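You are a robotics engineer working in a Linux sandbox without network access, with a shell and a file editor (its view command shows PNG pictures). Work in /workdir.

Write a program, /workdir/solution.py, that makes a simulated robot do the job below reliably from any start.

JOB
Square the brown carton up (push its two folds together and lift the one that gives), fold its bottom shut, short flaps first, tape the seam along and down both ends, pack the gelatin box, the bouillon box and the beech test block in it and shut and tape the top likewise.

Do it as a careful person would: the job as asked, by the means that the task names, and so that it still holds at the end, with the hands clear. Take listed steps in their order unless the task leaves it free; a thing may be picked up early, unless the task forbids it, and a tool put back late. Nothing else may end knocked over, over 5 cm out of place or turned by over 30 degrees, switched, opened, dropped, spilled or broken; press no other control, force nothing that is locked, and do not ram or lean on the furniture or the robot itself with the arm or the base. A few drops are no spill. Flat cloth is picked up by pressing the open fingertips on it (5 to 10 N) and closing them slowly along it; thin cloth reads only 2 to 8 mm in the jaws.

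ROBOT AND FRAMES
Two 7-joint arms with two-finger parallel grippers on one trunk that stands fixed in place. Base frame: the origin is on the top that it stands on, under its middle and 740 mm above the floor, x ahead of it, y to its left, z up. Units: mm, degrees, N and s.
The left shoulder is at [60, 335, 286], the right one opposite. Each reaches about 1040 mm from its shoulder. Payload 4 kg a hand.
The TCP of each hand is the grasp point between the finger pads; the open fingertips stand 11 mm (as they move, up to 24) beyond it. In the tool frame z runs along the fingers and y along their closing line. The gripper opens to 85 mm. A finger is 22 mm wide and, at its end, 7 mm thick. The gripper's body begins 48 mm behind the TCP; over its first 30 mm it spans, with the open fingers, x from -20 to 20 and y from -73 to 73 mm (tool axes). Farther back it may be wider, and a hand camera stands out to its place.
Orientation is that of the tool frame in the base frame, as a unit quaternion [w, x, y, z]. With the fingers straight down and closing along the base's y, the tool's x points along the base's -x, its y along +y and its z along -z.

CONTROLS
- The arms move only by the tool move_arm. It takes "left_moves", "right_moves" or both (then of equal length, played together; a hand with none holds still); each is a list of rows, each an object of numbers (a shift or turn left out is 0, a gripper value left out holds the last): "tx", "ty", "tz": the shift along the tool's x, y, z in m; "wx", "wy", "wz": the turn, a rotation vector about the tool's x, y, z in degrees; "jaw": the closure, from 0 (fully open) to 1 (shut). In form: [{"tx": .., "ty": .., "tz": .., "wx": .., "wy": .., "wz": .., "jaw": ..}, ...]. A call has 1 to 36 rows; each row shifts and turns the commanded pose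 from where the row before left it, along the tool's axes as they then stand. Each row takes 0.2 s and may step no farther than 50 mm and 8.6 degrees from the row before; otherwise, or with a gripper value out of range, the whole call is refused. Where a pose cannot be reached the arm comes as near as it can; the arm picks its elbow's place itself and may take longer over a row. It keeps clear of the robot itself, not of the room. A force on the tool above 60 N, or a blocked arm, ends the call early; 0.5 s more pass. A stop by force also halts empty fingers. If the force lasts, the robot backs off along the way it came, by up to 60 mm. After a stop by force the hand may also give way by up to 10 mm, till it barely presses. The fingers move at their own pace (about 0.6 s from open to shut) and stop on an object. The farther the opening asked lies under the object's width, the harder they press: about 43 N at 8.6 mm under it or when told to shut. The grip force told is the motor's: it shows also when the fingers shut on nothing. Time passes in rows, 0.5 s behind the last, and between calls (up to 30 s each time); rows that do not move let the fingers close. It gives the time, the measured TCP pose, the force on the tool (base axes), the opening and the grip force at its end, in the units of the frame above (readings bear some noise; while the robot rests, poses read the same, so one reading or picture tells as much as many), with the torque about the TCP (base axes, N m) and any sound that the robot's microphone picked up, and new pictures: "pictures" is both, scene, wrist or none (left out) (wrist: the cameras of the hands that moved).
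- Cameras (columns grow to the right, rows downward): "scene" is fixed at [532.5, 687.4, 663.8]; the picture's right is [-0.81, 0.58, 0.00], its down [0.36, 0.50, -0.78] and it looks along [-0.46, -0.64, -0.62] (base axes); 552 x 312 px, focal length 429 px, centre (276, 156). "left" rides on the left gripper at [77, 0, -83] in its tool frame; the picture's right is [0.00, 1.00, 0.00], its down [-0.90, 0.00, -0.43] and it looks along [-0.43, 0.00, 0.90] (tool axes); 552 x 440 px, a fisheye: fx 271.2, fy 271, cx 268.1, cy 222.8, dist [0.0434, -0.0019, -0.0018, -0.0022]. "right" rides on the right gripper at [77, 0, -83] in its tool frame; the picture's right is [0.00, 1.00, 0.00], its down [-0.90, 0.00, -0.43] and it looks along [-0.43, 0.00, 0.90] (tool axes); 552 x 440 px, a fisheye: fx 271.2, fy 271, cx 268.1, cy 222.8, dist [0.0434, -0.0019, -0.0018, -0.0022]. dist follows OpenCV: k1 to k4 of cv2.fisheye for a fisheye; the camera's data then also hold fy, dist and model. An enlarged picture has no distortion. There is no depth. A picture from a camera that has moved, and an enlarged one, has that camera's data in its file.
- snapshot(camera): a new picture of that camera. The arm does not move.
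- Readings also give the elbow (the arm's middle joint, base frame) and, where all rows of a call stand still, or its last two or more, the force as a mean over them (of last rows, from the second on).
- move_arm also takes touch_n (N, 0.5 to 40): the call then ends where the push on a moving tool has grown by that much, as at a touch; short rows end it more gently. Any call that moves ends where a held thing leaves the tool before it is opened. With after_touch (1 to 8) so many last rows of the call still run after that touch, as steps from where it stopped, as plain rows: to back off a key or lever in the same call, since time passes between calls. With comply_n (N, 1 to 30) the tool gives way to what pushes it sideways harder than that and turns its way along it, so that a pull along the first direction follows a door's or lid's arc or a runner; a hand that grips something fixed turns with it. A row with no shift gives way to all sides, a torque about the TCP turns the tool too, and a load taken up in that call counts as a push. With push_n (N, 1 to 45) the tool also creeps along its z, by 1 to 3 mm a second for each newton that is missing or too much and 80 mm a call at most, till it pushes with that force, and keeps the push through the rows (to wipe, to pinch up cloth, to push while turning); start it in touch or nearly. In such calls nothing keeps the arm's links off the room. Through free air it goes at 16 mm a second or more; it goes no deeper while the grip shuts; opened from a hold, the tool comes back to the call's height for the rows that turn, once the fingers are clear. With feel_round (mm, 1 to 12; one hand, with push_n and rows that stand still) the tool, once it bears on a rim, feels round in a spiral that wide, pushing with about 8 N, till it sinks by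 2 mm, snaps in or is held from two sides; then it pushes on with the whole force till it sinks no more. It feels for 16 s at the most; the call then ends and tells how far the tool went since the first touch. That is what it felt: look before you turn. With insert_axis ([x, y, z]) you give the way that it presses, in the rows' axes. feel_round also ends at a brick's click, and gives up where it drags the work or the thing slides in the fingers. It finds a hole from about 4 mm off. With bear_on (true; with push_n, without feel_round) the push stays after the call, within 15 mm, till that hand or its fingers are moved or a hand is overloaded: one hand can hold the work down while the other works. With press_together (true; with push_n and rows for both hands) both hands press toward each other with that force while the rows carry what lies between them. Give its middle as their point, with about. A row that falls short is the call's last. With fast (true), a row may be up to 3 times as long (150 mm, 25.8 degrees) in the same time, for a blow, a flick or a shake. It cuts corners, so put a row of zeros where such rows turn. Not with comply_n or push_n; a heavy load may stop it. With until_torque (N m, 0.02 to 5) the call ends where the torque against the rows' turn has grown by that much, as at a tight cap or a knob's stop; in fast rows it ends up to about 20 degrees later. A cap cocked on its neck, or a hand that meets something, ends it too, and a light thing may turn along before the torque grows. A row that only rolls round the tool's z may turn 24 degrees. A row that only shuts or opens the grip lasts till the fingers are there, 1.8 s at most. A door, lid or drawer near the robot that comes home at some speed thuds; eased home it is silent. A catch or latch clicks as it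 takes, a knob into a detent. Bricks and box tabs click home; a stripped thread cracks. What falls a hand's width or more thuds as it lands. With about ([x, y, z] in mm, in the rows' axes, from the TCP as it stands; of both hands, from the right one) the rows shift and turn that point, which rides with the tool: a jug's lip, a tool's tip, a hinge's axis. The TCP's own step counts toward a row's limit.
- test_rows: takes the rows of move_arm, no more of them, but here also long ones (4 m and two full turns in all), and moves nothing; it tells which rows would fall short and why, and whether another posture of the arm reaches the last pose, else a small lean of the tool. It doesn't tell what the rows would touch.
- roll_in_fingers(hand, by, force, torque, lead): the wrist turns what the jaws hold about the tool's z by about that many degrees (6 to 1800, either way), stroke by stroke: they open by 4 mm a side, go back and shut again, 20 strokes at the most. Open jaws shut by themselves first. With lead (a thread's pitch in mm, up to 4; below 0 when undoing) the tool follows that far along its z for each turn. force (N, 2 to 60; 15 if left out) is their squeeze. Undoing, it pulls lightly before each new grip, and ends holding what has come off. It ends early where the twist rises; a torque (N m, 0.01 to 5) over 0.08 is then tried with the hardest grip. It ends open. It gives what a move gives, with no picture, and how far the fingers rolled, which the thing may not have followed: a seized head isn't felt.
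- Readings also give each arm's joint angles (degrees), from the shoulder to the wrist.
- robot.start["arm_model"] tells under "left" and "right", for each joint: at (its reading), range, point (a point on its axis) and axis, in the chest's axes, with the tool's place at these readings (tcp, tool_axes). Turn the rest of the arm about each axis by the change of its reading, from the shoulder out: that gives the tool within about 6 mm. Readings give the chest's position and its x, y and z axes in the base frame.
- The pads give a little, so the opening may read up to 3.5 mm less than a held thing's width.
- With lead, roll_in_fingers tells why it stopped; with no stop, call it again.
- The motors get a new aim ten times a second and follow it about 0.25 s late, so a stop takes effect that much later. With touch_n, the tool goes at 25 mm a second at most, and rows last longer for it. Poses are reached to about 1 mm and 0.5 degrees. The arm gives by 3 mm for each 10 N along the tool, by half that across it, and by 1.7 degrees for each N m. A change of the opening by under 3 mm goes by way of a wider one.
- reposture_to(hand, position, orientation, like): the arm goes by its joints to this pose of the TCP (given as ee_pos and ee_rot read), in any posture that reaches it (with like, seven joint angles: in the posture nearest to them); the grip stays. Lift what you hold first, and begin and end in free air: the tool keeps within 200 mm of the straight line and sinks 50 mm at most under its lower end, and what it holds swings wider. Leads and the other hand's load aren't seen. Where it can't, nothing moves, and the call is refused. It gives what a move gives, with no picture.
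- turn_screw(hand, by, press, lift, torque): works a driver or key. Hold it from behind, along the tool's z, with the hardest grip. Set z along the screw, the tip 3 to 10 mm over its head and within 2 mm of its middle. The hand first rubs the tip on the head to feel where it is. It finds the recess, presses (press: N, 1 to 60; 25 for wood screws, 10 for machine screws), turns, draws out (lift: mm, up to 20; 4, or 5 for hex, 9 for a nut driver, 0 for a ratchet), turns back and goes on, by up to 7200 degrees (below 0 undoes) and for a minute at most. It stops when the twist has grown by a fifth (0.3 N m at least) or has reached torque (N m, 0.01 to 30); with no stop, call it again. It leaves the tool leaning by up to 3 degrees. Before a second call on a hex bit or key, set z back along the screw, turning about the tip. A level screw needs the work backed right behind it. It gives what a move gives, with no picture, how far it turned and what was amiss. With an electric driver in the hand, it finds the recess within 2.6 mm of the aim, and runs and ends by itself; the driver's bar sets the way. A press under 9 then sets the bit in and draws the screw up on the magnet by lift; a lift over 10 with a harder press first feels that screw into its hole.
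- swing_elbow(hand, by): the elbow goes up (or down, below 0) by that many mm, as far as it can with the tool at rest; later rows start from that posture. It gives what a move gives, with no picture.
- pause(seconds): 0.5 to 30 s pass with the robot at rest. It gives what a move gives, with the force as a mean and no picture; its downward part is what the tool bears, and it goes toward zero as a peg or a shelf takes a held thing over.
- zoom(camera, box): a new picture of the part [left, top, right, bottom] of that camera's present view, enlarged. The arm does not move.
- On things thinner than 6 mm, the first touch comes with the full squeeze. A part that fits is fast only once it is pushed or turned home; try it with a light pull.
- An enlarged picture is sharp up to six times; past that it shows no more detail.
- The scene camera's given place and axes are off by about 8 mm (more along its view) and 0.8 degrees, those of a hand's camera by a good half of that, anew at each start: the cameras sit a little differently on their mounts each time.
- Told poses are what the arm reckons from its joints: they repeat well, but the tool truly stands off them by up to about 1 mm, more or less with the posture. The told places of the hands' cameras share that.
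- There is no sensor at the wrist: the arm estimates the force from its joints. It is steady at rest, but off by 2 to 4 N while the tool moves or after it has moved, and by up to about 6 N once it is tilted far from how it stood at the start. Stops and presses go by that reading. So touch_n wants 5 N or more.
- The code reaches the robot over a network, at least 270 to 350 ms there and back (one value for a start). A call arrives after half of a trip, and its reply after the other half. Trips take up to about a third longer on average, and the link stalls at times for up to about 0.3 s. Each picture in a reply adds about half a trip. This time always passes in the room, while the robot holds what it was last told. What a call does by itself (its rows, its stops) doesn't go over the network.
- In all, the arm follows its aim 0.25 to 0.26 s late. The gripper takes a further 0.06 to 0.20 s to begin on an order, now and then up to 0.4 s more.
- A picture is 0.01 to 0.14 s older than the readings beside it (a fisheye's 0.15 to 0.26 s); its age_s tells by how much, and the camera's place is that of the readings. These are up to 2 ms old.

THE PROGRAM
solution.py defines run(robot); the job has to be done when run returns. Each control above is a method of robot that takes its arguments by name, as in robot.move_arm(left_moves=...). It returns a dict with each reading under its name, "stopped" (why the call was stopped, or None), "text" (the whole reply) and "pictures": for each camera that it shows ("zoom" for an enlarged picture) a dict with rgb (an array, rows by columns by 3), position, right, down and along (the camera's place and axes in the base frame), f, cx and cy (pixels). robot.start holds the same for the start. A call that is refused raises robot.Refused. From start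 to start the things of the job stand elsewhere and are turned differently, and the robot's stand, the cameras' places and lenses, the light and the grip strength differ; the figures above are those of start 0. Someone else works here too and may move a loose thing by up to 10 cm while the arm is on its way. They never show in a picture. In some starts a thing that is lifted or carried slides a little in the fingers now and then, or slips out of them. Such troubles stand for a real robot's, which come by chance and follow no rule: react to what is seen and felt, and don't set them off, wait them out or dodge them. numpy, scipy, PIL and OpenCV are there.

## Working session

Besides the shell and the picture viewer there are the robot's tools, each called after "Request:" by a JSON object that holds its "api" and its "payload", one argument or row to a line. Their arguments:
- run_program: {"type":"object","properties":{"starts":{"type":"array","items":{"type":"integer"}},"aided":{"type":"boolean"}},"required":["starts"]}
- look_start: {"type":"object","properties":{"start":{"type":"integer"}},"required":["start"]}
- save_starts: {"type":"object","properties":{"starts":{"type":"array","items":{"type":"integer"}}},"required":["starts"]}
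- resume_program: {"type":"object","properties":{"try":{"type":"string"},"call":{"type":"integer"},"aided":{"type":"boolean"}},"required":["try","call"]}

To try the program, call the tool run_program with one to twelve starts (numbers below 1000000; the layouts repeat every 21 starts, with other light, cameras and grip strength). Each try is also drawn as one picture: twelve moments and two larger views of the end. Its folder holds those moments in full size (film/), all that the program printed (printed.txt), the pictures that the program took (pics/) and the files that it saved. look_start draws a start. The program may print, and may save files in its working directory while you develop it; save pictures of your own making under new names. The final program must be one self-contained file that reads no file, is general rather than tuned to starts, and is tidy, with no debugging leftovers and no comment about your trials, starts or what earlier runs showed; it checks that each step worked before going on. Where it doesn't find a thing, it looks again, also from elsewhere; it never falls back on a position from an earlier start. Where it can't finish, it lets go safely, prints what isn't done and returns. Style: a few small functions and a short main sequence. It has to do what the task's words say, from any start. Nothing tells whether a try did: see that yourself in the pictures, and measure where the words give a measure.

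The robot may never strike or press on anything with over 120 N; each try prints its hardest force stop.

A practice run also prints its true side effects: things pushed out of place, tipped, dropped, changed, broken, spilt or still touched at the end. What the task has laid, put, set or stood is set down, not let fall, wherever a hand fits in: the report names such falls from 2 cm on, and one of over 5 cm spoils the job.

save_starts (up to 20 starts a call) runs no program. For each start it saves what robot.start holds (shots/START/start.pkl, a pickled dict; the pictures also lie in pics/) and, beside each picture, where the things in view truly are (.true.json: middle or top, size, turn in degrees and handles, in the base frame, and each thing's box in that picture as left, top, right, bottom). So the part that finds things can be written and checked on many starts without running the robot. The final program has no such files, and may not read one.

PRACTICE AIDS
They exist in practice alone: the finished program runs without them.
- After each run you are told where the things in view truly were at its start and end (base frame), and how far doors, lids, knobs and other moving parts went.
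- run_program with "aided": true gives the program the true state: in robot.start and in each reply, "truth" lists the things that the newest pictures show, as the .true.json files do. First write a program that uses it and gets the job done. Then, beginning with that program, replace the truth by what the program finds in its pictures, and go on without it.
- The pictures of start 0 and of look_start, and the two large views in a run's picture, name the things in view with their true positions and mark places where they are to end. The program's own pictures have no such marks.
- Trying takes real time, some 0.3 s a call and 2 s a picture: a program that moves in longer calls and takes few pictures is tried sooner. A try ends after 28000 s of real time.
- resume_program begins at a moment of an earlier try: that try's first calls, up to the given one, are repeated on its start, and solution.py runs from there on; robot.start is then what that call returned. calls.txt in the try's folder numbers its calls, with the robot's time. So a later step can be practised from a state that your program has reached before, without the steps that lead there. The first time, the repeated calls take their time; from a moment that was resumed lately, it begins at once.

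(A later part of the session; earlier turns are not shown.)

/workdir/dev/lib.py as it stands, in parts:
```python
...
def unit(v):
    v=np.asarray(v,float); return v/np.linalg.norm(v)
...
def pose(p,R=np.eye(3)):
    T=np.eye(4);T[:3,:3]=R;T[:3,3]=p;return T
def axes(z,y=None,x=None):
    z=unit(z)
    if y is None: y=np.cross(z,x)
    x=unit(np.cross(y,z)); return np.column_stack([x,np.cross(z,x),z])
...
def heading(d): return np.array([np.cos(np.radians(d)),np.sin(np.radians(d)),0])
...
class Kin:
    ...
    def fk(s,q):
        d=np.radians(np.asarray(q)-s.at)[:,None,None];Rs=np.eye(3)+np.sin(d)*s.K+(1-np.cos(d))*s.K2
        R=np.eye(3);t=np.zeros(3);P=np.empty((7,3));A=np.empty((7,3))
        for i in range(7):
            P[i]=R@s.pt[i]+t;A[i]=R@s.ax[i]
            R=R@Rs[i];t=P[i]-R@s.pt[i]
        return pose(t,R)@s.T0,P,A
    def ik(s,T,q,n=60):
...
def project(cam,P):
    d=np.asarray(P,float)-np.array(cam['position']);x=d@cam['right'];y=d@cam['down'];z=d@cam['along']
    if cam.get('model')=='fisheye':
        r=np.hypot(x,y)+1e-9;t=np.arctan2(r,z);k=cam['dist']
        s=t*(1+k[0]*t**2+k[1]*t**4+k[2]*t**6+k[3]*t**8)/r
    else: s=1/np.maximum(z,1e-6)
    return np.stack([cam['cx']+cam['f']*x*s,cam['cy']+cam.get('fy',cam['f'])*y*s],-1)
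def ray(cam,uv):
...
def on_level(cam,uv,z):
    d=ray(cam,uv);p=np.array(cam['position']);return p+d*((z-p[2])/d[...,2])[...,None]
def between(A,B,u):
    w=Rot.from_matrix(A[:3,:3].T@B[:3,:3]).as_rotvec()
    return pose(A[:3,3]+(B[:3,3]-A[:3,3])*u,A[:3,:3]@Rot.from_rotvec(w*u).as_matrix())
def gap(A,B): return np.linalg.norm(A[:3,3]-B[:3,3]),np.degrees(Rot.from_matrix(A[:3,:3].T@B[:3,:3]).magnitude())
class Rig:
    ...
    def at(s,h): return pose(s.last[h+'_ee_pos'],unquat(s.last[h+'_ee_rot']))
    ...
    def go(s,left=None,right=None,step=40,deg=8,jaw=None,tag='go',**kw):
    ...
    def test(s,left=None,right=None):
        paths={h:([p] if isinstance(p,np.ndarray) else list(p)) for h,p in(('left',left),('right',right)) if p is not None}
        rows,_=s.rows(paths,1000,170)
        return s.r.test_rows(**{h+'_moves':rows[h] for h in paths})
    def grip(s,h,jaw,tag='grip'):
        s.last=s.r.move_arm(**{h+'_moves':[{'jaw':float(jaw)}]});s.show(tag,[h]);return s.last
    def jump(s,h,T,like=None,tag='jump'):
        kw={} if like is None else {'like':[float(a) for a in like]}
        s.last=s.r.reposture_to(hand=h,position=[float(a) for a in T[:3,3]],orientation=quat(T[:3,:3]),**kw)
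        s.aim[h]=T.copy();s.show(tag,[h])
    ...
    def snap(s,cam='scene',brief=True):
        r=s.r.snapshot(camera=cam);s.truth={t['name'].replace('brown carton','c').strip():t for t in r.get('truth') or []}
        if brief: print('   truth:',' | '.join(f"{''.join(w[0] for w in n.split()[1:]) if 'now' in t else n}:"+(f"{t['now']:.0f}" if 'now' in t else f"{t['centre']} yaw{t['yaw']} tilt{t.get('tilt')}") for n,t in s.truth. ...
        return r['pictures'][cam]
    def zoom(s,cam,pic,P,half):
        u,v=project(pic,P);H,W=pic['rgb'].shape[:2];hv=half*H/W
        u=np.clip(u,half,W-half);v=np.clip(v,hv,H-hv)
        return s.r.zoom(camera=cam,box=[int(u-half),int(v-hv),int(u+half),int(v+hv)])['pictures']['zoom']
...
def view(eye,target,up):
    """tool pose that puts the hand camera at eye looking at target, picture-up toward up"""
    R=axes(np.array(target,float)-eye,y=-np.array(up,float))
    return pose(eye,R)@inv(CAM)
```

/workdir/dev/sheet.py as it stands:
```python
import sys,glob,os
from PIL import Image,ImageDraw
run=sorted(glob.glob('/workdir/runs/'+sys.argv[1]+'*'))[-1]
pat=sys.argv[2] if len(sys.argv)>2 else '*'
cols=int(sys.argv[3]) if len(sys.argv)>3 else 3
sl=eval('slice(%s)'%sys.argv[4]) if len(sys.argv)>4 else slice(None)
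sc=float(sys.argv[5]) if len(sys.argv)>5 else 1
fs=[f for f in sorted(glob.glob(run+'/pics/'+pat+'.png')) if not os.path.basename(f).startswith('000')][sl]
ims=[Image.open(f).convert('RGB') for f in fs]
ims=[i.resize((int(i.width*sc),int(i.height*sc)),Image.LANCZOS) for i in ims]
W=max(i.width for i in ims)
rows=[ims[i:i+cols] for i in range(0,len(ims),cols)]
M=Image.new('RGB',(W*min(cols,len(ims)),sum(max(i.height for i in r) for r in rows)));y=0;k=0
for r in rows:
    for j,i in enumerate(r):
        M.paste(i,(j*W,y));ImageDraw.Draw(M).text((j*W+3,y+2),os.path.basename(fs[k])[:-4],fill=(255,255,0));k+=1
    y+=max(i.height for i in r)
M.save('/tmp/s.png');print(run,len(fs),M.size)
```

View /tmp/s.png

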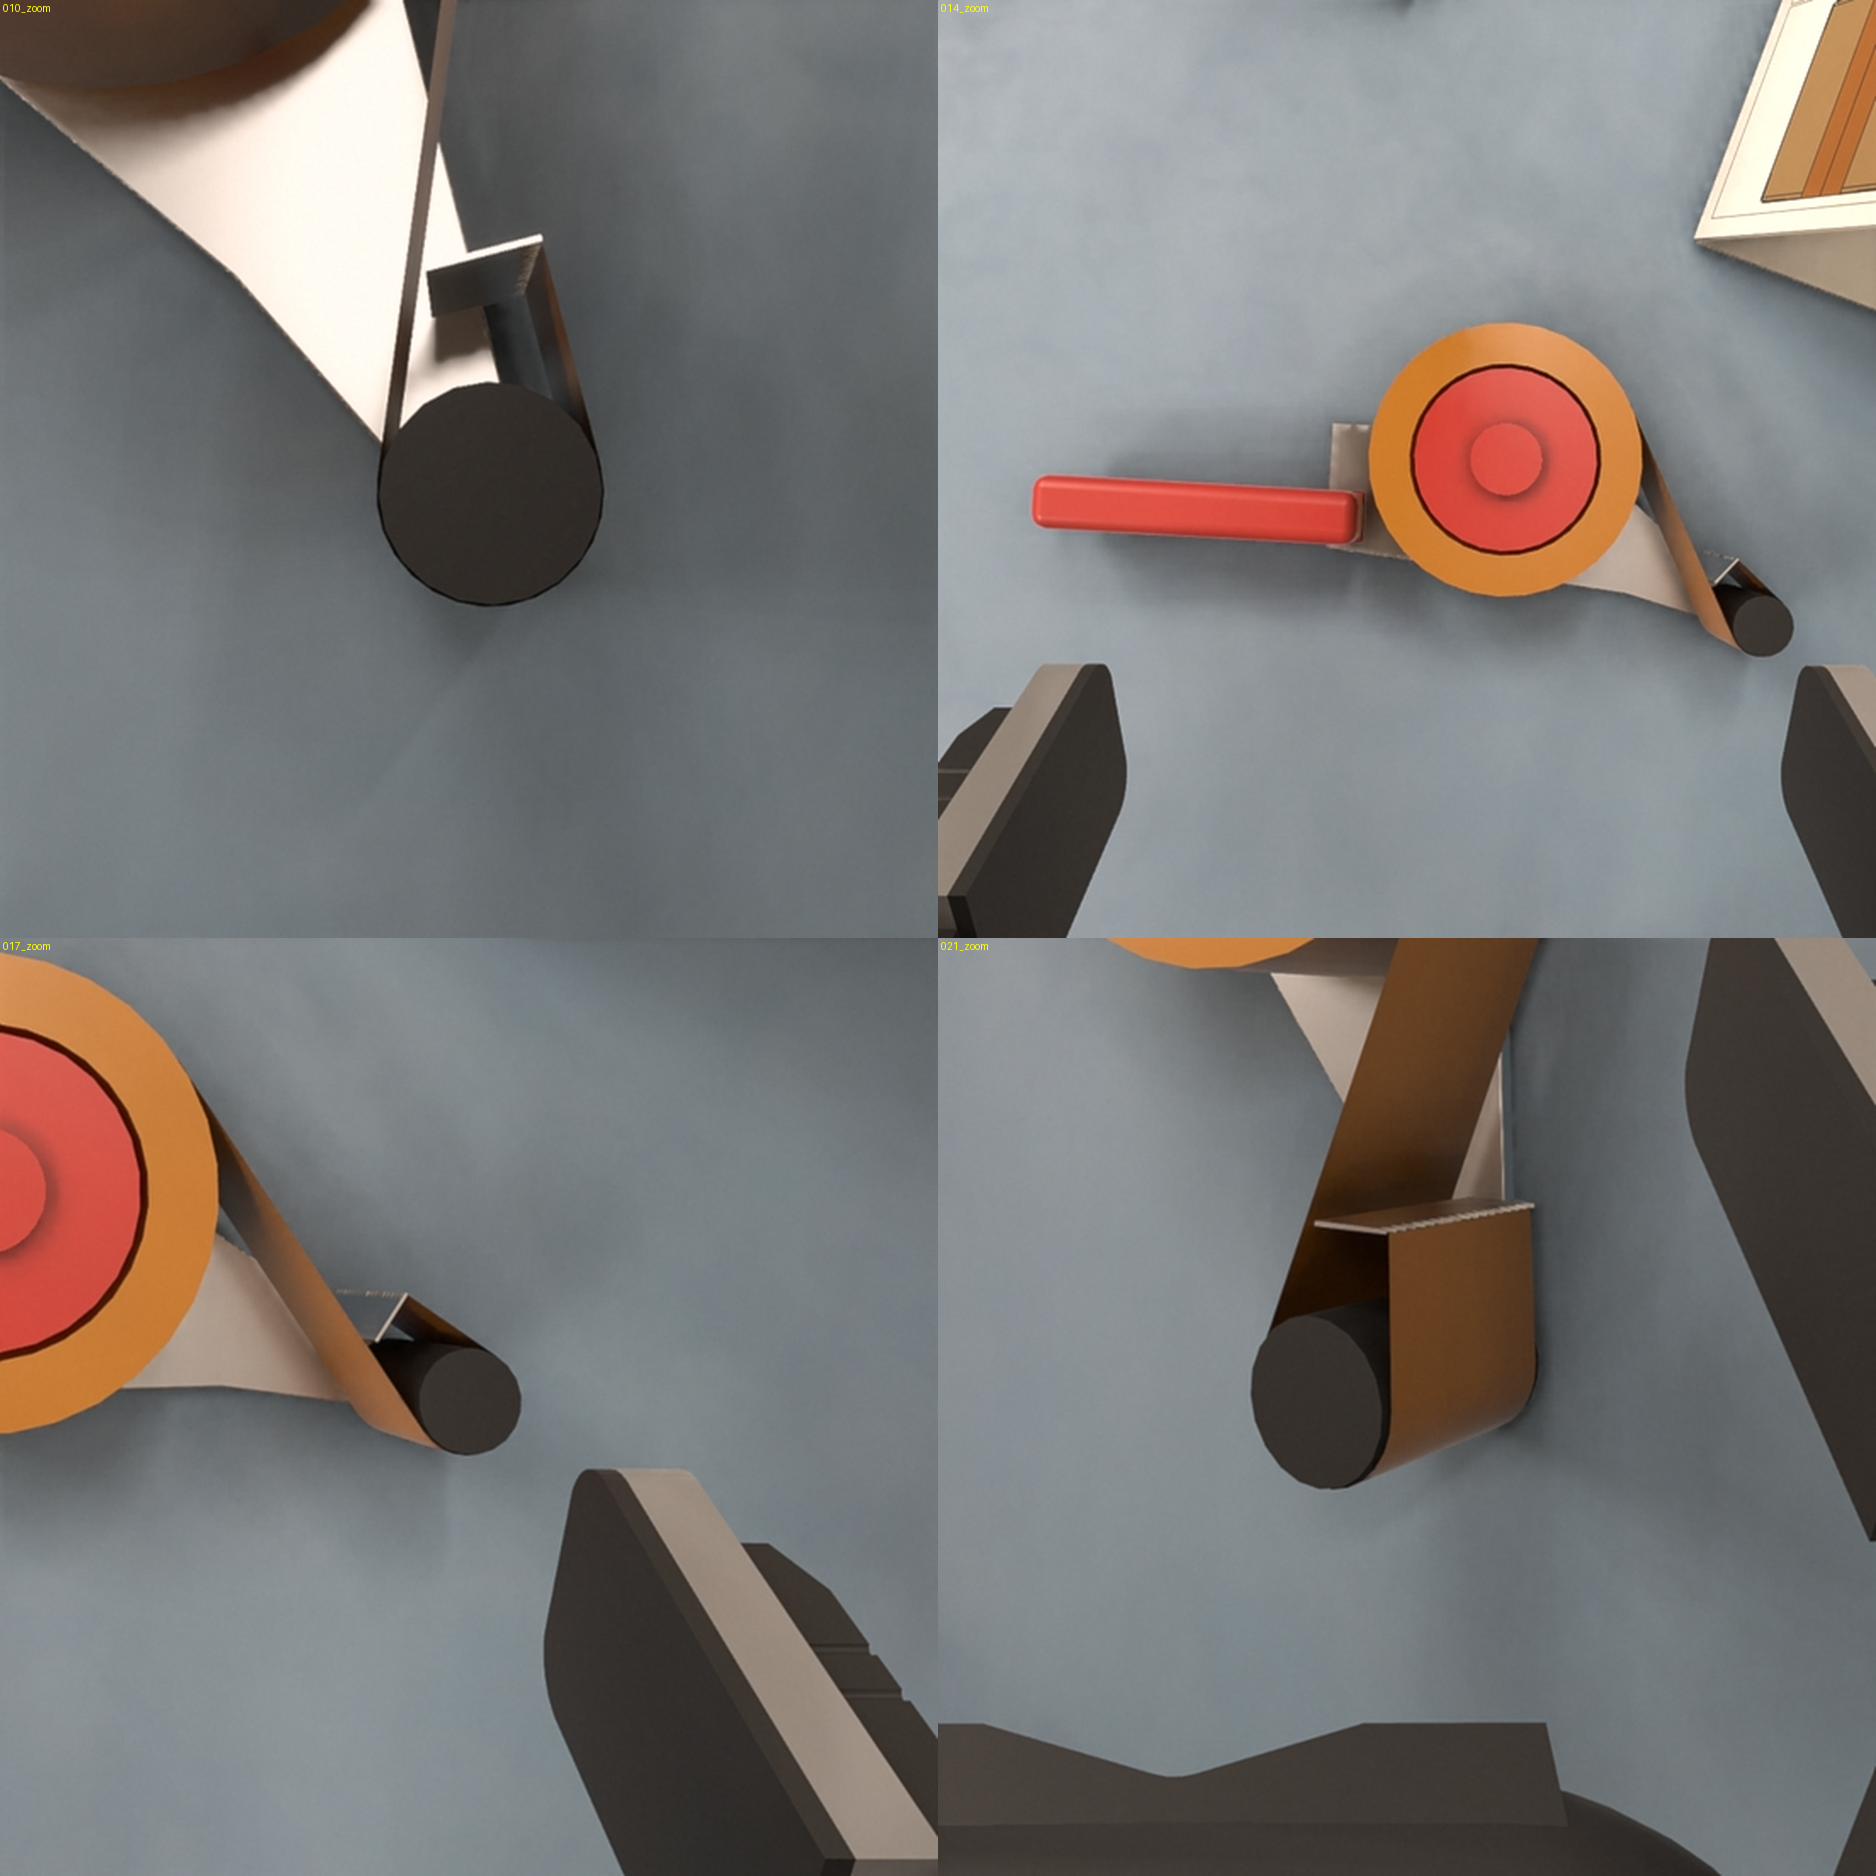

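```bash
cd /workdir && cat > /tmp/a.py <<'EOF'
import sys,json;sys.path.insert(0,'/workdir/dev')
from lib import *
def cam(n):
    c=json.load(open(f'/workdir/runs/005_start12/pics/{n}.json'))
    return {k:(np.array(v) if isinstance(v,list) else v) for k,v in c.items()}
a,b,c,d=[cam(n+'_zoom') for n in('010','014','017','021')]
def tri(*obs):
    A=np.zeros((3,3));r=np.zeros(3)
    for cm,uv in obs:
        e=ray(cm,(np.array(uv)%938)/1.7);M=np.eye(3)-np.outer(e,e);A+=M;r+=M@cm['position']
    return np.linalg.solve(A,r)
L=lambda cm,uv,z:on_level(cm,(np.array(uv)%938)/1.7,z)
roller=tri((a,(490,493)),(b,(1763,626)),(c,(470,1401)),(d,(1317,1401)));print(roller)
blade=tri((a,(542,237)),(b,(1738,561)),(c,(407,1295)),(d,(1389,1232)));print(blade)
h0=L(b,(1034,501),40);h1=L(b,(1359,517),40);print(h0,h1,np.degrees(np.arctan2(*(h1-h0)[1::-1])))
u=unit(h1-h0);v=np.cross(Z,u);o=(h0+h1)/2;print('handle mid',o)
G=lambda p:np.array([(p-o)@u,(p-o)@v,p[2]])
print('roller',G(roller),'blade',G(blade),'blade root',G(L(a,(428,272),blade[2])),'roller rim',G(L(a,(603,493),roller[2])),G(L(a,(379,493),roller[2])))
print('handle',G(h0),G(h1),G(L(b,(1200,483),40)),G(L(b,(1198,536),40)))
print('roll',G(L(b,(1505,459),53)),G(L(b,(1369,459),53)),G(L(b,(1642,459),53)),G(L(b,(1505,322),53)),G(L(b,(1505,597),53)),'hub',G(L(b,(1415,459),53)))
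print('plate',G(L(b,(1334,423),2)),G(L(b,(1329,547),2)),G(L(b,(1625,593),2)),G(L(b,(1700,615),2)))
print('centre',G(np.array([-333,377,29])),'true handle',G(np.array([-294,464,29])))
print('blade bottom',G(tri((a,(524,293)),(d,(1533,1205)))))
EOF
python3 /tmp/a.py
```

```text
[-454.5  291.5   53.4]
[-427.3  286.1   52.1]
[-261.1  515.5   40. ] [-335.   406.7   40. ] -124.1805771058379
handle mid [-298.1  461.1   40. ]
roller [228.3 -34.1  53.4] blade [217.4  -8.6  52.1] blade root [210.9 -17.2  52.1] roller rim [239.9 -26.4  53.4] [220.  -39.9  53.4]
handle [-65.7  -0.   40. ] [65.7  0.  40. ] [ 0.9 10.6 40. ] [  1.1 -10.9  40. ]
roll [122.9  26.   53. ] [69.8 23.3 53. ] [176.5  28.6  53. ] [120.3  79.5  53. ] [125.6 -28.   53. ] hub [87.7 24.2 53. ]
plate [49.  39.8  2. ] [ 49.5 -15.4   2. ] [182.1 -29.4   2. ] [216.  -37.6   2. ]
centre [89.2 18.4 29. ] true handle [-4.7  1.8 29. ]
blade bottom [218.5  -8.2   6.6]
```

```bash
cd /workdir && cat >> dev/lib.py <<'EOF'
def follow(kin,q,path,step=40,deg=10):
    qs=[];prev=path[0]
    for T in path:
        d,a=gap(prev,T);k=max(1,int(np.ceil(max(d/step,a/deg))))
        for j in range(k):
            q,e=kin.ik(between(prev,T,(j+1)/k),q,60 if not qs else 10)
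            if e>1: return None
            qs.append(q)
        prev=T
    return np.array(qs)
def posture(g,h,path,n=40,seed=0,verbose=False):
    kin=g.kin[h];rs=np.random.RandomState(seed);best=None
    q0=g.q(h)
    for i in range(n):
        q=q0 if i==0 else rs.uniform(kin.rng[:,0],kin.rng[:,1])*0.8
        qs=follow(kin,q,path)
        if qs is None: continue
        m=np.minimum(qs-kin.rng[:,0],kin.rng[:,1]-qs).min(0)
        el=min(kin.fk(a)[1][3,2] for a in qs[::3])
        sc=np.minimum(m,25).sum()+min(el,550)*0.15-np.abs(qs[0]-q0).max()*0.1
        if best is None or sc>best[0]: best=(sc,qs[0],m,el)
    print('posture',h,best)
    return best[1]
EOF
cat > solution.py <<'EOF'
import sys,os
sys.path.insert(0,'/workdir/dev')
from lib import *
def run(robot):
    g=Rig(robot);t0=time.time()
    P=np.array([450,-350,200.]);M=P+[0,0,110]
    V=view(M+[0,600,0],M,Z)
    g.jump('left',V,posture(g,'left',[V]))
    g.go(right=pose(P,axes(-Z,x=-X)))
    p=g.snap('left'); g.zoom('left',p,M,95)
    g.go(right=pose(P,axes(-Z,x=-Y)))
    g.zoom('left',p,M,95)
    g.grip('right',1)
    g.zoom('left',p,M,95)
    g.grip('right',0.5)
    g.zoom('left',p,M,95)
    print(time.time()-t0)
    # how near to the pole may the hand go?
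    for z in (40,150,300):
      for x in (160,140,120,100,80):
        r=g.test(right=[pose([300,0,z],axes(-Z,x=-Y)),pose([x,0,z],axes(-Z,x=-Y))])
        print(z,x,r['text'])
    print({k:v for k,v in r.items() if k!='truth'})
    print(time.time()-t0)
EOF
```

```text
(no output)
```

Request:
{"api": "run_program", "payload": {
  "starts": [0]
}}

```text
start 0: the program crashed; ended at 1 s after 1 calls; force stops 0; side effects: none; picture: runs/006_start0/film.png
truly, at the start (base frame, mm): brown carton middle [142.0, 80.0, 2.0], turned 90.0 degrees; gelatin box middle [57.0, -193.0, 15.0], turned -5.0 degrees; brown carton inside top [187.0, 80.0, 79.0], turned 90.0 degrees; bouillon box middle [163.0, -244.0, 16.0], turned 6.0 degrees; beech test block middle [262.0, -197.0, 18.0], turned 138.0 degrees; brown carton front bottom flap middle [231.0, 80.0, 2.0], turned to 0.0 degrees (shut 90.0, open 0.0); brown carton back bottom flap middle [231.0, 230.0, 11.0], turned to 0.0 degrees (shut 90.0, open 0.0); brown carton left bottom flap middle [227.0, 45.0, 8.0], turned to 0.0 degrees (shut 90.0, open 0.0); brown carton right bottom flap middle [227.0, 265.0, 4.0], turned to -0.0 degrees (shut 90.0, open 0.0)
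truly, at the end (base frame, mm): brown carton middle [142.0, 80.0, 2.0], turned 90.0 degrees; gelatin box middle [57.0, -193.0, 15.0], turned -5.0 degrees; brown carton inside top [187.0, 80.0, 79.0], turned 90.0 degrees; bouillon box middle [163.0, -244.0, 16.0], turned 6.0 degrees; beech test block middle [262.0, -197.0, 18.0], turned 138.0 degrees; brown carton front bottom flap middle [231.0, 80.0, 2.0], turned to 0.0 degrees (shut 90.0, open 0.0); brown carton back bottom flap middle [231.0, 230.0, 11.0], turned to 0.0 degrees (shut 90.0, open 0.0); brown carton left bottom flap middle [227.0, 45.0, 8.0], turned to 0.0 degrees (shut 90.0, open 0.0); brown carton right bottom flap middle [227.0, 265.0, 4.0], turned to -0.0 degrees (shut 90.0, open 0.0)
truly, parts that move: brown carton front bottom flap turns from 90 (shut) to 0 (open) degrees: 0 at the start, 0 to 0 on the way, 0 at the end; brown carton back bottom flap turns from 90 (shut) to 0 (open) degrees: 0 at the start, 0 to 0 on the way, 0 at the end; brown carton left bottom flap turns from 90 (shut) to 0 (open) degrees: 0 at the start, 0 to 0 on the way, 0 at the end; brown carton right bottom flap turns from 90 (shut) to 0 (open) degrees: -0 at the start, -0 to -0 on the way, -0 at the end
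posture left (np.float64(220.25301743703443), array([-34.4,  72.2, -29.6, 110.3, 112. , -89.7, -11.3]), array([140.6,  53.8, 145.4,  34.7,  63. ,  27.3, 163.7]), np.float64(417.45763616516723))
Traceback (most recent call last):
  File "solution.py", line 8, in run
    g.jump('left',V,posture(g,'left',[V]))
    ~~~~~~^^^^^^^^^^^^^^^^^^^^^^^^^^^^^^^^
  File "/workdir/dev/lib.py", line 126, in jump
    s.last=s.r.reposture_to(hand=h,position=[float(a) for a in T[:3,3]],orientation=quat(T[:3,:3]),**kw)
           ~~~~~~~~~~~~~~~~^^^^^^^^^^^^^^^^^^^^^^^^^^^^^^^^^^^^^^^^^^^^^^^^^^^^^^^^^^^^^^^^^^^^^^^^^^^^^
Refused: it found no way there; nothing moved
```

```bash
cd /workdir && python3 dev/sheet.py 006 '*zoom' 2 None 1.5
```

```text
Traceback (most recent call last):
  File "/workdir/dev/sheet.py", line 11, in <module>
    W=max(i.width for i in ims)
ValueError: max() iterable argument is empty
```

View /tmp/s.png

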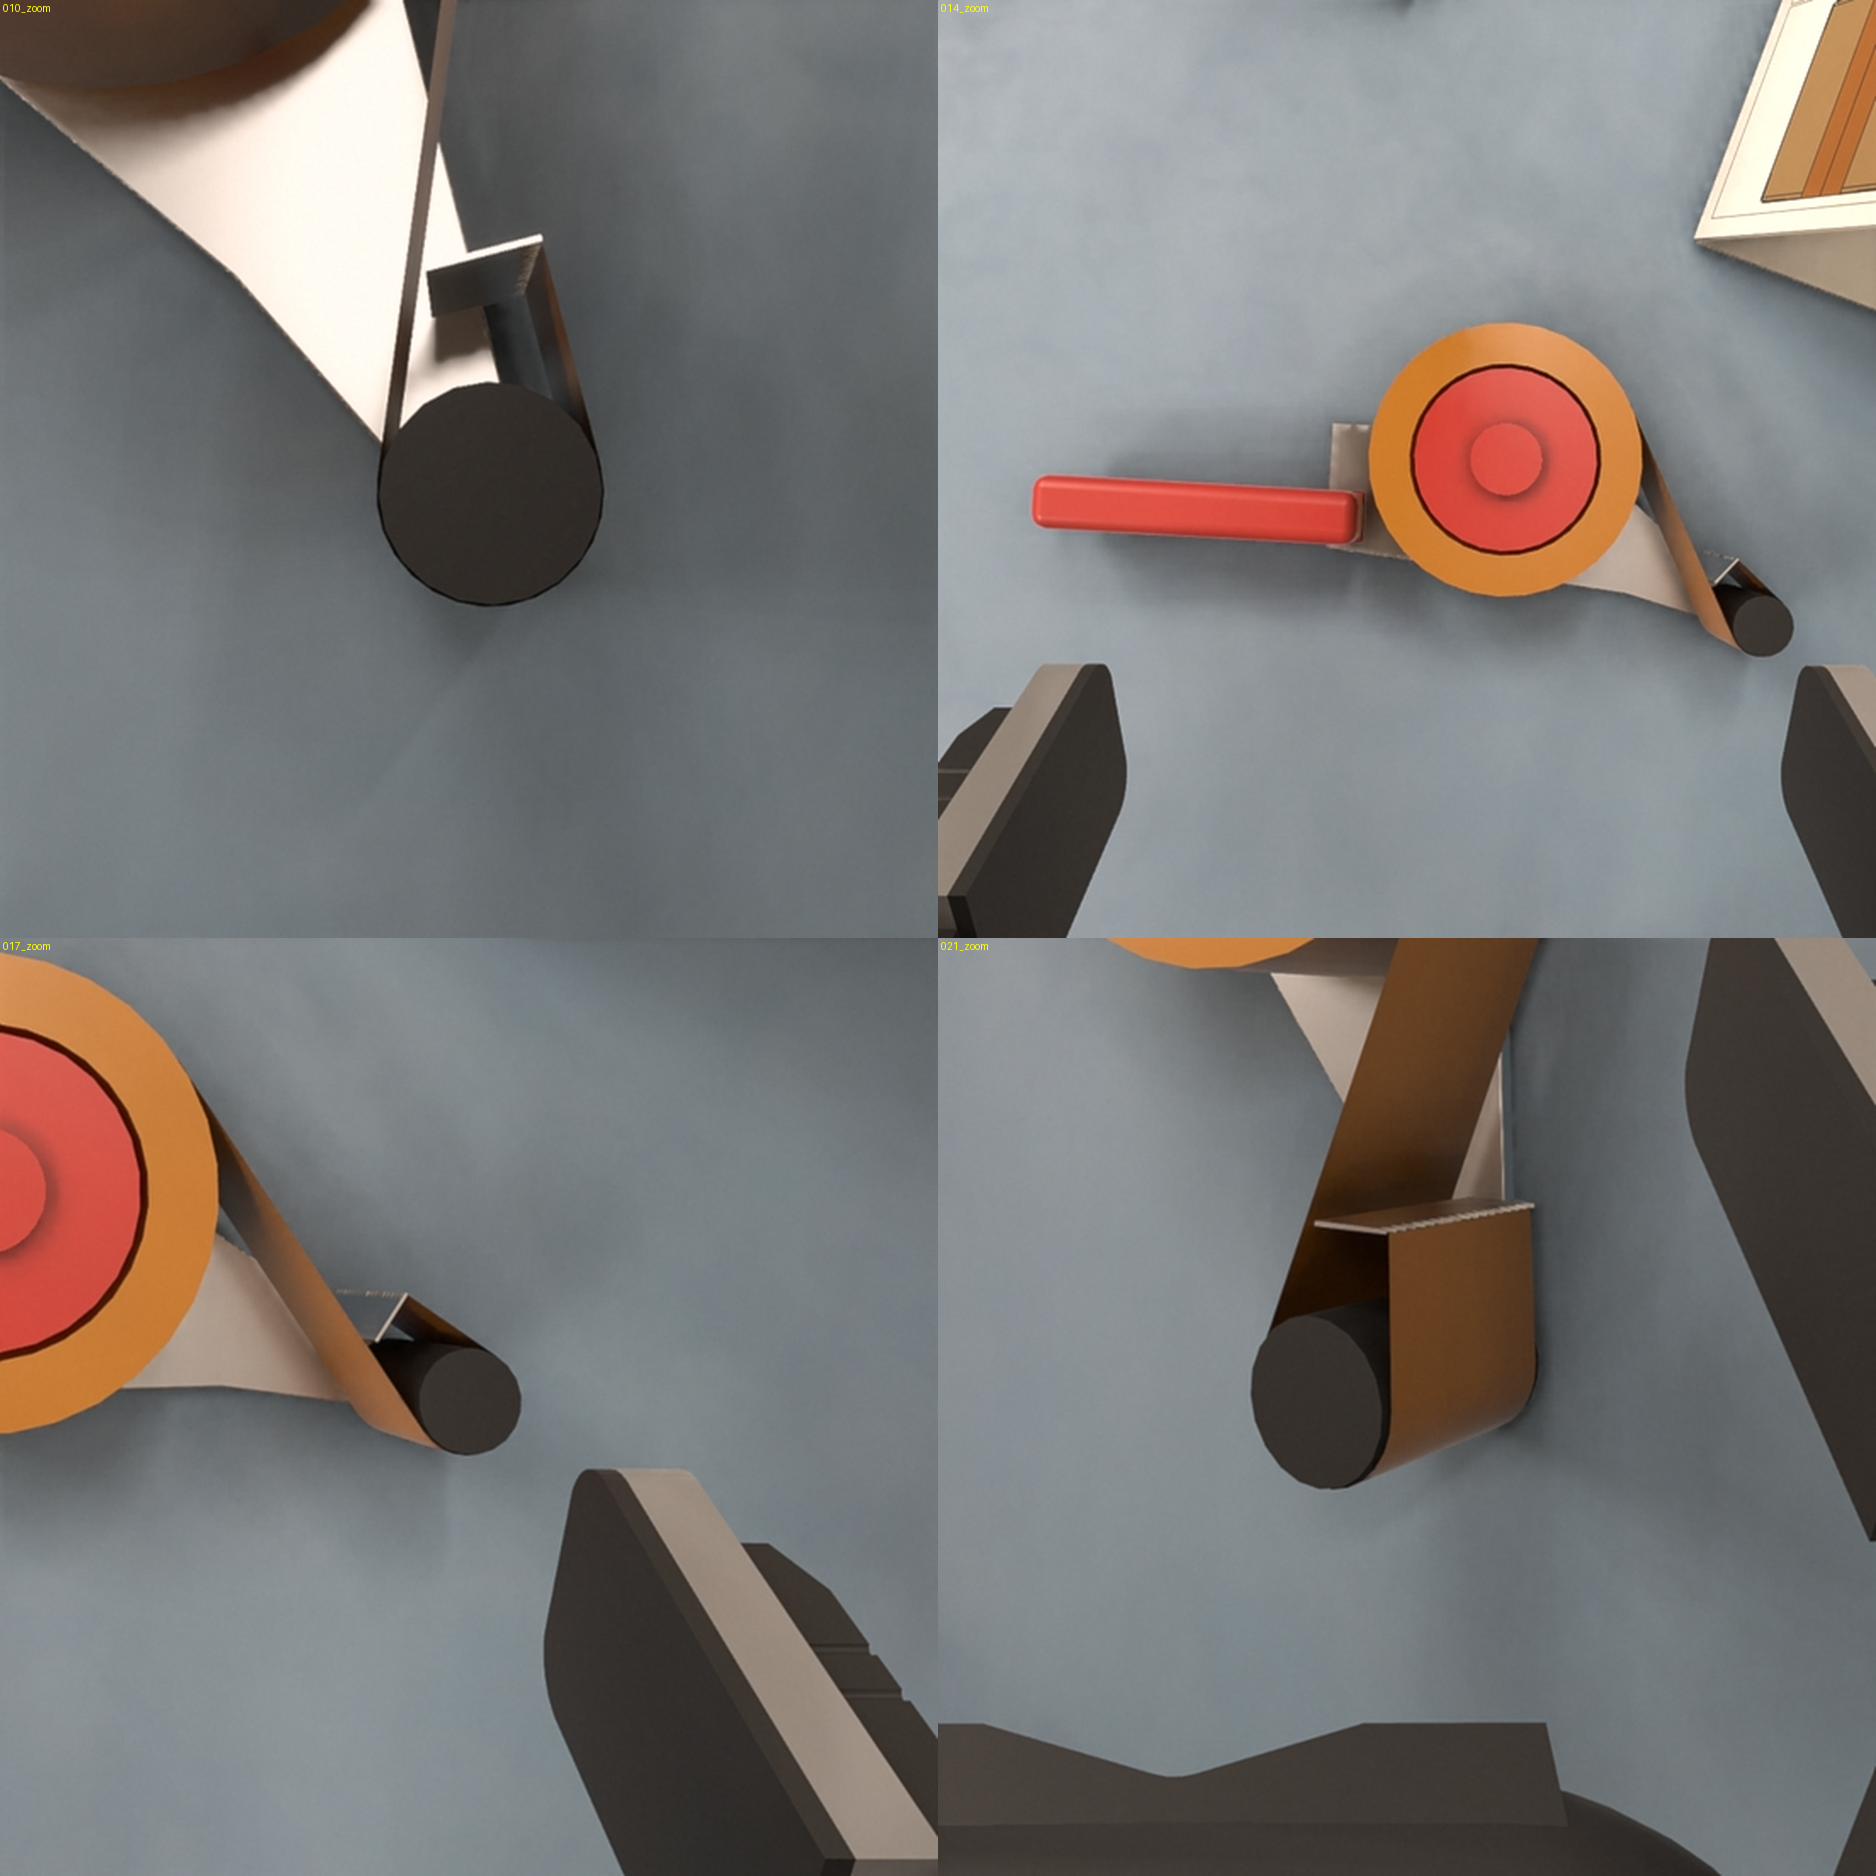

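```bash
cd /workdir && python3 - <<'EOF'
s=open('solution.py').read()
s=s.replace("V=view(M+[0,600,0],M,Z)\n    g.jump('left',V,posture(g,'left',[V]))","V=view(M+[0,600,0],M,-Z)\n    g.go(left=[pose([450,200,300],axes(-Z,x=Y)),V])")
open('solution.py','w').write(s)
EOF
```

```text
(no output)
```

Request:
{"api": "run_program", "payload": {
  "starts": [0],
  "aided": true
}}

```text
start 0: the program ran to its end; ended at 19 s after 25 calls; force stops 0; side effects: none; picture: runs/007_start0/film.png
truly, at the start (base frame, mm): brown carton middle [142.0, 80.0, 2.0], turned 90.0 degrees; gelatin box middle [57.0, -193.0, 15.0], turned -5.0 degrees; brown carton inside top [187.0, 80.0, 79.0], turned 90.0 degrees; bouillon box middle [163.0, -244.0, 16.0], turned 6.0 degrees; beech test block middle [262.0, -197.0, 18.0], turned 138.0 degrees; brown carton front bottom flap middle [231.0, 80.0, 2.0], turned to 0.0 degrees (shut 90.0, open 0.0); brown carton back bottom flap middle [231.0, 230.0, 11.0], turned to 0.0 degrees (shut 90.0, open 0.0); brown carton left bottom flap middle [227.0, 45.0, 8.0], turned to 0.0 degrees (shut 90.0, open 0.0); brown carton right bottom flap middle [227.0, 265.0, 4.0], turned to -0.0 degrees (shut 90.0, open 0.0)
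truly, at the end (base frame, mm): gelatin box middle [57.0, -193.0, 15.0], turned -5.0 degrees; brown carton inside top [187.0, 80.0, 79.0], turned 90.0 degrees; bouillon box middle [163.0, -244.0, 16.0], turned 6.0 degrees; beech test block middle [262.0, -197.0, 18.0], turned 138.0 degrees; brown carton back bottom flap middle [231.0, 230.0, 11.0], turned to 0.0 degrees (shut 90.0, open 0.0); brown carton right bottom flap middle [227.0, 265.0, 4.0], turned to -0.0 degrees (shut 90.0, open 0.0); brown carton front bottom flap middle [231.0, 80.0, 2.0], turned to 0.0 degrees (shut 90.0, open 0.0); brown carton left bottom flap middle [227.0, 45.0, 8.0], turned to 0.0 degrees (shut 90.0, open 0.0); brown carton back wall middle [142.0, 230.0, 11.0], turned to 178.0 degrees (shut 90.0, open 0.0); brown carton right wall middle [142.0, 265.0, 4.0], turned to 2.0 degrees (shut 90.0, open 0.0); brown carton left wall middle [142.0, 45.0, 8.0], turned to 2.0 degrees (shut 90.0, open 0.0)
truly, parts that move: brown carton front bottom flap turns from 90 (shut) to 0 (open) degrees: 0 at the start, 0 to 0 on the way, 0 at the end; brown carton back bottom flap turns from 90 (shut) to 0 (open) degrees: 0 at the start, 0 to 0 on the way, 0 at the end; brown carton left bottom flap turns from 90 (shut) to 0 (open) degrees: 0 at the start, 0 to 0 on the way, 0 at the end; brown carton right bottom flap turns from 90 (shut) to 0 (open) degrees: -0 at the start, -0 to -0 on the way, -0 at the end; brown carton back wall turns from 90 (shut) to 0 (open) degrees: 178 at the start, 178 to 178 on the way, 178 at the end; brown carton right wall turns from 90 (shut) to 0 (open) degrees: 2 at the start, 2 to 2 on the way, 2 at the end; brown carton left wall turns from 90 (shut) to 0 (open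) degrees: 2 at the start, 2 to 2 on the way, 2 at the end
go t=3 l p=[447.8 191.2 304.4] err=[ -2.2  49.3 -39.4],64.9 F=[ 0.6 -0.2 -0.7] M=[0.23, 0.13, 0.0] w=85.3 g=0.0 q=[ -19   66 -120   89   63  117  176] left hand out of reach, approached as far as the arm can: row 11 (row 11: joint 6, 7 at its end (1 is at the shoulder); short by 4.0 mm and 4.0 degrees) left joints allow a turn about the tool's z of: [0.0, -360.0]
go t=4 r p=[ 449.6 -350.   200.1] err=[-0.4  0.   0.1],0.2 F=[ 1.2  1.4 -1.1] M=[-0.1, 0.05, 0.12] w=85.3 g=0.0 q=[  48   34   77  108  -36   68 -138] right joints allow a turn about the tool's z of: [70.0, -360.0]
   truth: c:[142.0, 80.0, 2.0] yaw90.0 tilt0 | bbf:0 | rbf:-0 | fbf:0 | lbf:0 | bw:178 | rw:2 | lw:2
go t=9 r p=[ 450.  -350.1  200.1] err=[ 0.  -0.1  0.1],0.3 F=[-1.8  2.2 -0.3] M=[-0.25, -0.26, -0.01] w=85.3 g=0.1 q=[ 35  23  51 108 -21  59 -65] right joints allow a turn about the tool's z of: [160.0, -330.0]
grip t=11 r p=[ 449.8 -350.   199.9] err=[-0.2  0.  -0.1],0.3 F=[-1.3  2.5  0.1] M=[-0.28, -0.25, -0.01] w=0.0 g=34.0 q=[ 35  23  51 108 -21  59 -65] right joints allow a turn about the tool's z of: [160.0, -330.0]
grip t=13 r p=[ 449.8 -350.   199.9] err=[-0.2  0.  -0.1],0.3 F=[-1.4  2.4  0. ] M=[-0.29, -0.24, -0.02] w=42.5 g=0.0 q=[ 35  23  51 108 -21  59 -65] right joints allow a turn about the tool's z of: [160.0, -330.0]
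16.838958978652954
40 160 every row is in reach
40 140 every row is in reach
40 120 every row is in reach
40 100 every row is in reach
40 80 right hand would fall short: row 2 (row 2: the arm would meet the robot's body; short by 14.0 mm and 0.0 degrees; no clear posture reaches the last pose from here)
150 160 every row is in reach
150 140 every row is in reach
150 120 every row is in reach
150 100 every row is in reach
150 80 every row is in reach
300 160 every row is in reach
300 140 every row is in reach
300 120 every row is in reach
300 100 every row is in reach
300 80 every row is in reach
{'stopped': None, 'text': 'every row is in reach', 'every row is in reach': '', 'pictures': {}}
23.72625994682312
```

```bash
cd /workdir && python3 dev/sheet.py 007 '*zoom' 4 None 0.7
```

```text
/workdir/runs/007_start0 4 (1544, 386)
```

View /tmp/s.png

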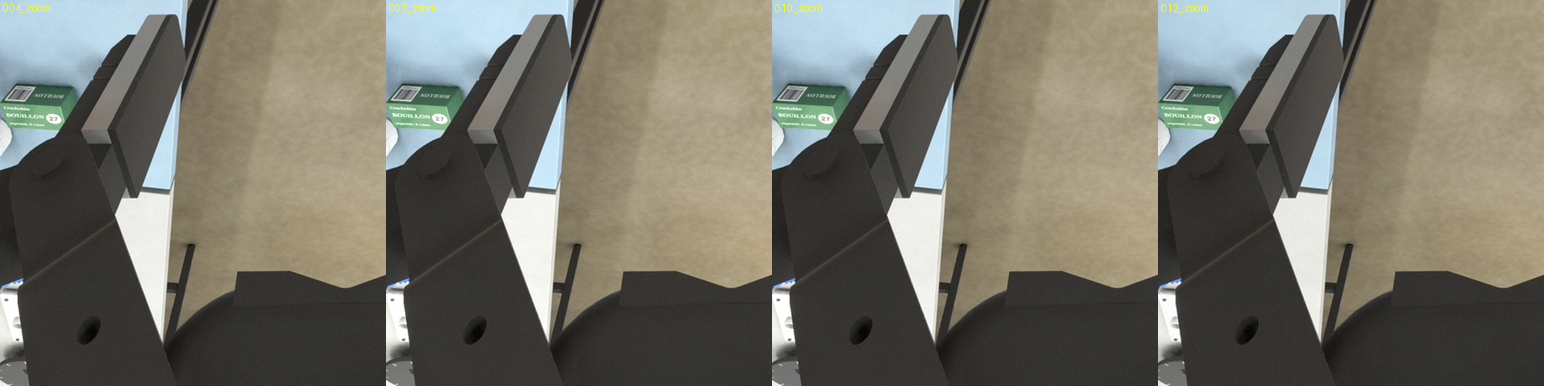

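```bash
cd /workdir && cat > solution.py <<'EOF'
import sys,os
sys.path.insert(0,'/workdir/dev')
from lib import *
from PIL import Image
def run(robot):
    g=Rig(robot);t0=time.time()
    p=robot.start['pictures']['scene']
    M=np.array([520,-250,520.]);d=unit(M-p['position']);z=unit(-Z+d*d[2])
    tiles=[]
    def shot(ax):
        zp=g.zoom('scene',p,M,130);T=g.at('right')
        A,B=np.meshgrid(np.arange(-130,130,0.5),np.arange(-230,40,0.5))
        uv=project(zp,T[:3,3]+A[...,None]*T[:3,ax]+B[...,None]*T[:3,2]).astype(np.float32)
        im=cv2.remap((255*(zp['rgb']/255)**0.6).astype(np.uint8),uv[...,0],uv[...,1],cv2.INTER_CUBIC)
        for a in range(-120,130,20): im[::4,(a+130)*2]=(255,255,0) if a else (255,0,0)
        for b in range(-220,40,20): im[(b+230)*2,::4]=(255,255,0) if b%100 else (255,0,0)
        tiles.append(im)
    g.go(right=pose(M+95*z,axes(z,y=d)));shot(0)
    g.go(right=pose(M+95*z,axes(z,x=-d)));shot(1)
    g.grip('right',1);shot(1)
    Image.fromarray(np.hstack(tiles)).save('/workdir/dev/hand.png')
    t0=time.time()
    for z in (20,60,100,150,300):
      for a in (0,90):
        r=g.test(right=[pose([300,-200,300],axes(-Z,x=-Y)),pose(heading(-a)*200+[0,0,z],axes(-Z,x=-Y)),pose([0,0,z],axes(-Z,x=-Y))])
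        print(z,a,r['text'])
EOF
```

```text
(no output)
```

Request:
{"api": "run_program", "payload": {
  "starts": [16],
  "aided": true
}}

```text
start 16: the program ran to its end; ended at 13 s after 16 calls; force stops 0; side effects: none; picture: runs/008_start16/film.png
truly, at the start (base frame, mm): brown carton middle [140.0, 23.0, 2.0], turned 86.0 degrees; brown carton inside top [185.0, 21.0, 79.0], turned 86.0 degrees; bouillon box middle [110.0, -172.0, 16.0], turned -171.0 degrees; beech test block middle [253.0, -210.0, 18.0], turned -85.0 degrees; brown carton front bottom flap middle [229.0, 18.0, 2.0], turned to 0.0 degrees (shut 90.0, open 0.0); brown carton left bottom flap middle [223.0, -17.0, 8.0], turned to 0.0 degrees (shut 90.0, open 0.0); brown carton back bottom flap middle [238.0, 167.0, 11.0], turned to 0.0 degrees (shut 90.0, open 0.0); brown carton left wall middle [138.0, -12.0, 8.0], turned to 2.0 degrees (shut 90.0, open 0.0); brown carton back wall middle [150.0, 173.0, 11.0], turned to 178.0 degrees (shut 90.0, open 0.0)
truly, at the end (base frame, mm): brown carton middle [140.0, 23.0, 2.0], turned 86.0 degrees; gelatin box middle [0.0, -206.0, 15.0], turned -84.0 degrees; brown carton inside top [185.0, 21.0, 79.0], turned 86.0 degrees; bouillon box middle [110.0, -172.0, 16.0], turned -171.0 degrees; beech test block middle [253.0, -210.0, 18.0], turned -85.0 degrees; brown carton front bottom flap middle [229.0, 18.0, 2.0], turned to 0.0 degrees (shut 90.0, open 0.0); brown carton left bottom flap middle [223.0, -17.0, 8.0], turned to 0.0 degrees (shut 90.0, open 0.0); brown carton back bottom flap middle [238.0, 167.0, 11.0], turned to 0.0 degrees (shut 90.0, open 0.0); brown carton left wall middle [138.0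, -12.0, 8.0], turned to 2.0 degrees (shut 90.0, open 0.0); brown carton back wall middle [150.0, 173.0, 11.0], turned to 178.0 degrees (shut 90.0, open 0.0)
truly, parts that move: brown carton front bottom flap turns from 90 (shut) to 0 (open) degrees: 0 at the start, 0 to 0 on the way, 0 at the end; brown carton left bottom flap turns from 90 (shut) to 0 (open) degrees: 0 at the start, 0 to 0 on the way, 0 at the end; brown carton back bottom flap turns from 90 (shut) to 0 (open) degrees: 0 at the start, 0 to 0 on the way, 0 at the end; brown carton left wall turns from 90 (shut) to 0 (open) degrees: 2 at the start, 2 to 2 on the way, 2 at the end; brown carton back wall turns from 90 (shut) to 0 (open) degrees: 178 at the start, 178 to 178 on the way, 178 at the end
30.8] err=[ 0.1 -0.1  0.4],0.2 F=[-0.4 -2.1 -0.8] M=[0.25, -0.16, -0.18] w=85.1 g=0.1 q=[  49   38   78   54  -19  110 -174] right joints allow a turn about the tool's z of: [10.0, -360.0]
go t=6 r p=[ 514.6 -280.8  430.4] err=[0.3 0.1 0. ],0.2 F=[ 0.6 -1.  -0.1] M=[0.15, 0.04, -0.04] w=85.1 g=0.1 q=[ 42  31  52  54  -5 108 -96] right joints allow a turn about the tool's z of: [100.0, -290.0]
grip t=8 r p=[ 514.6 -280.8  430.4] err=[0.3 0.1 0. ],0.2 F=[ 0.6 -1.5 -0.5] M=[0.16, 0.07, -0.14] w=0.0 g=19.7 q=[ 42  31  52  54  -5 108 -95] right joints allow a turn about the tool's z of: [100.0, -290.0]
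20 0 right hand would fall short: row 3 (row 3: the arm would meet the robot's body; short by 95.0 mm and 0.0 degrees; no clear posture reaches the last pose from here)
20 90 right hand would fall short: row 2, 3 (row 2: joint 4 at its end (1 is at the shoulder); short by 204.0 mm and 0.0 degrees; no clear posture reaches the last pose from here)
60 0 right hand would fall short: row 3 (row 3: the arm would meet the robot's body; short by 75.0 mm and 0.0 degrees; no clear posture reaches the last pose from here)
60 90 right hand would fall short: row 2, 3 (row 2: joint 4 at its end (1 is at the shoulder); short by 174.0 mm and 0.0 degrees; no clear posture reaches the last pose from here)
100 0 right hand would fall short: row 3 (row 3: the arm would meet the robot's body; short by 65.0 mm and 0.0 degrees; no clear posture reaches the last pose from here)
100 90 right hand would fall short: row 2, 3 (row 2: joint 4 at its end (1 is at the shoulder); short by 135.0 mm and 0.0 degrees; no clear posture reaches the last pose from here)
150 0 right hand would fall short: row 3 (row 3: the arm would meet the robot's body; short by 52.0 mm and 0.0 degrees; no clear posture reaches the last pose from here)
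150 90 right hand would fall short: row 2, 3 (row 2: the arm would meet the robot's body; short by 120.0 mm and 0.0 degrees; no clear posture reaches the last pose from here)
300 0 right hand would fall short: row 3 (row 3: the arm would meet the robot's body; short by 15.0 mm and 0.0 degrees; no clear posture reaches the last pose from here; it does with the tool turned by [-11.0, 11.0, 0.0] degrees about the base axes)
300 90 right hand would fall short: row 3 (row 3: the arm would meet the robot's body; short by 32.0 mm and 0.0 degrees; no clear posture reaches the last pose from here; it does with the tool turned by [-11.0, 11.0, 0.0] degrees about the base axes)
```

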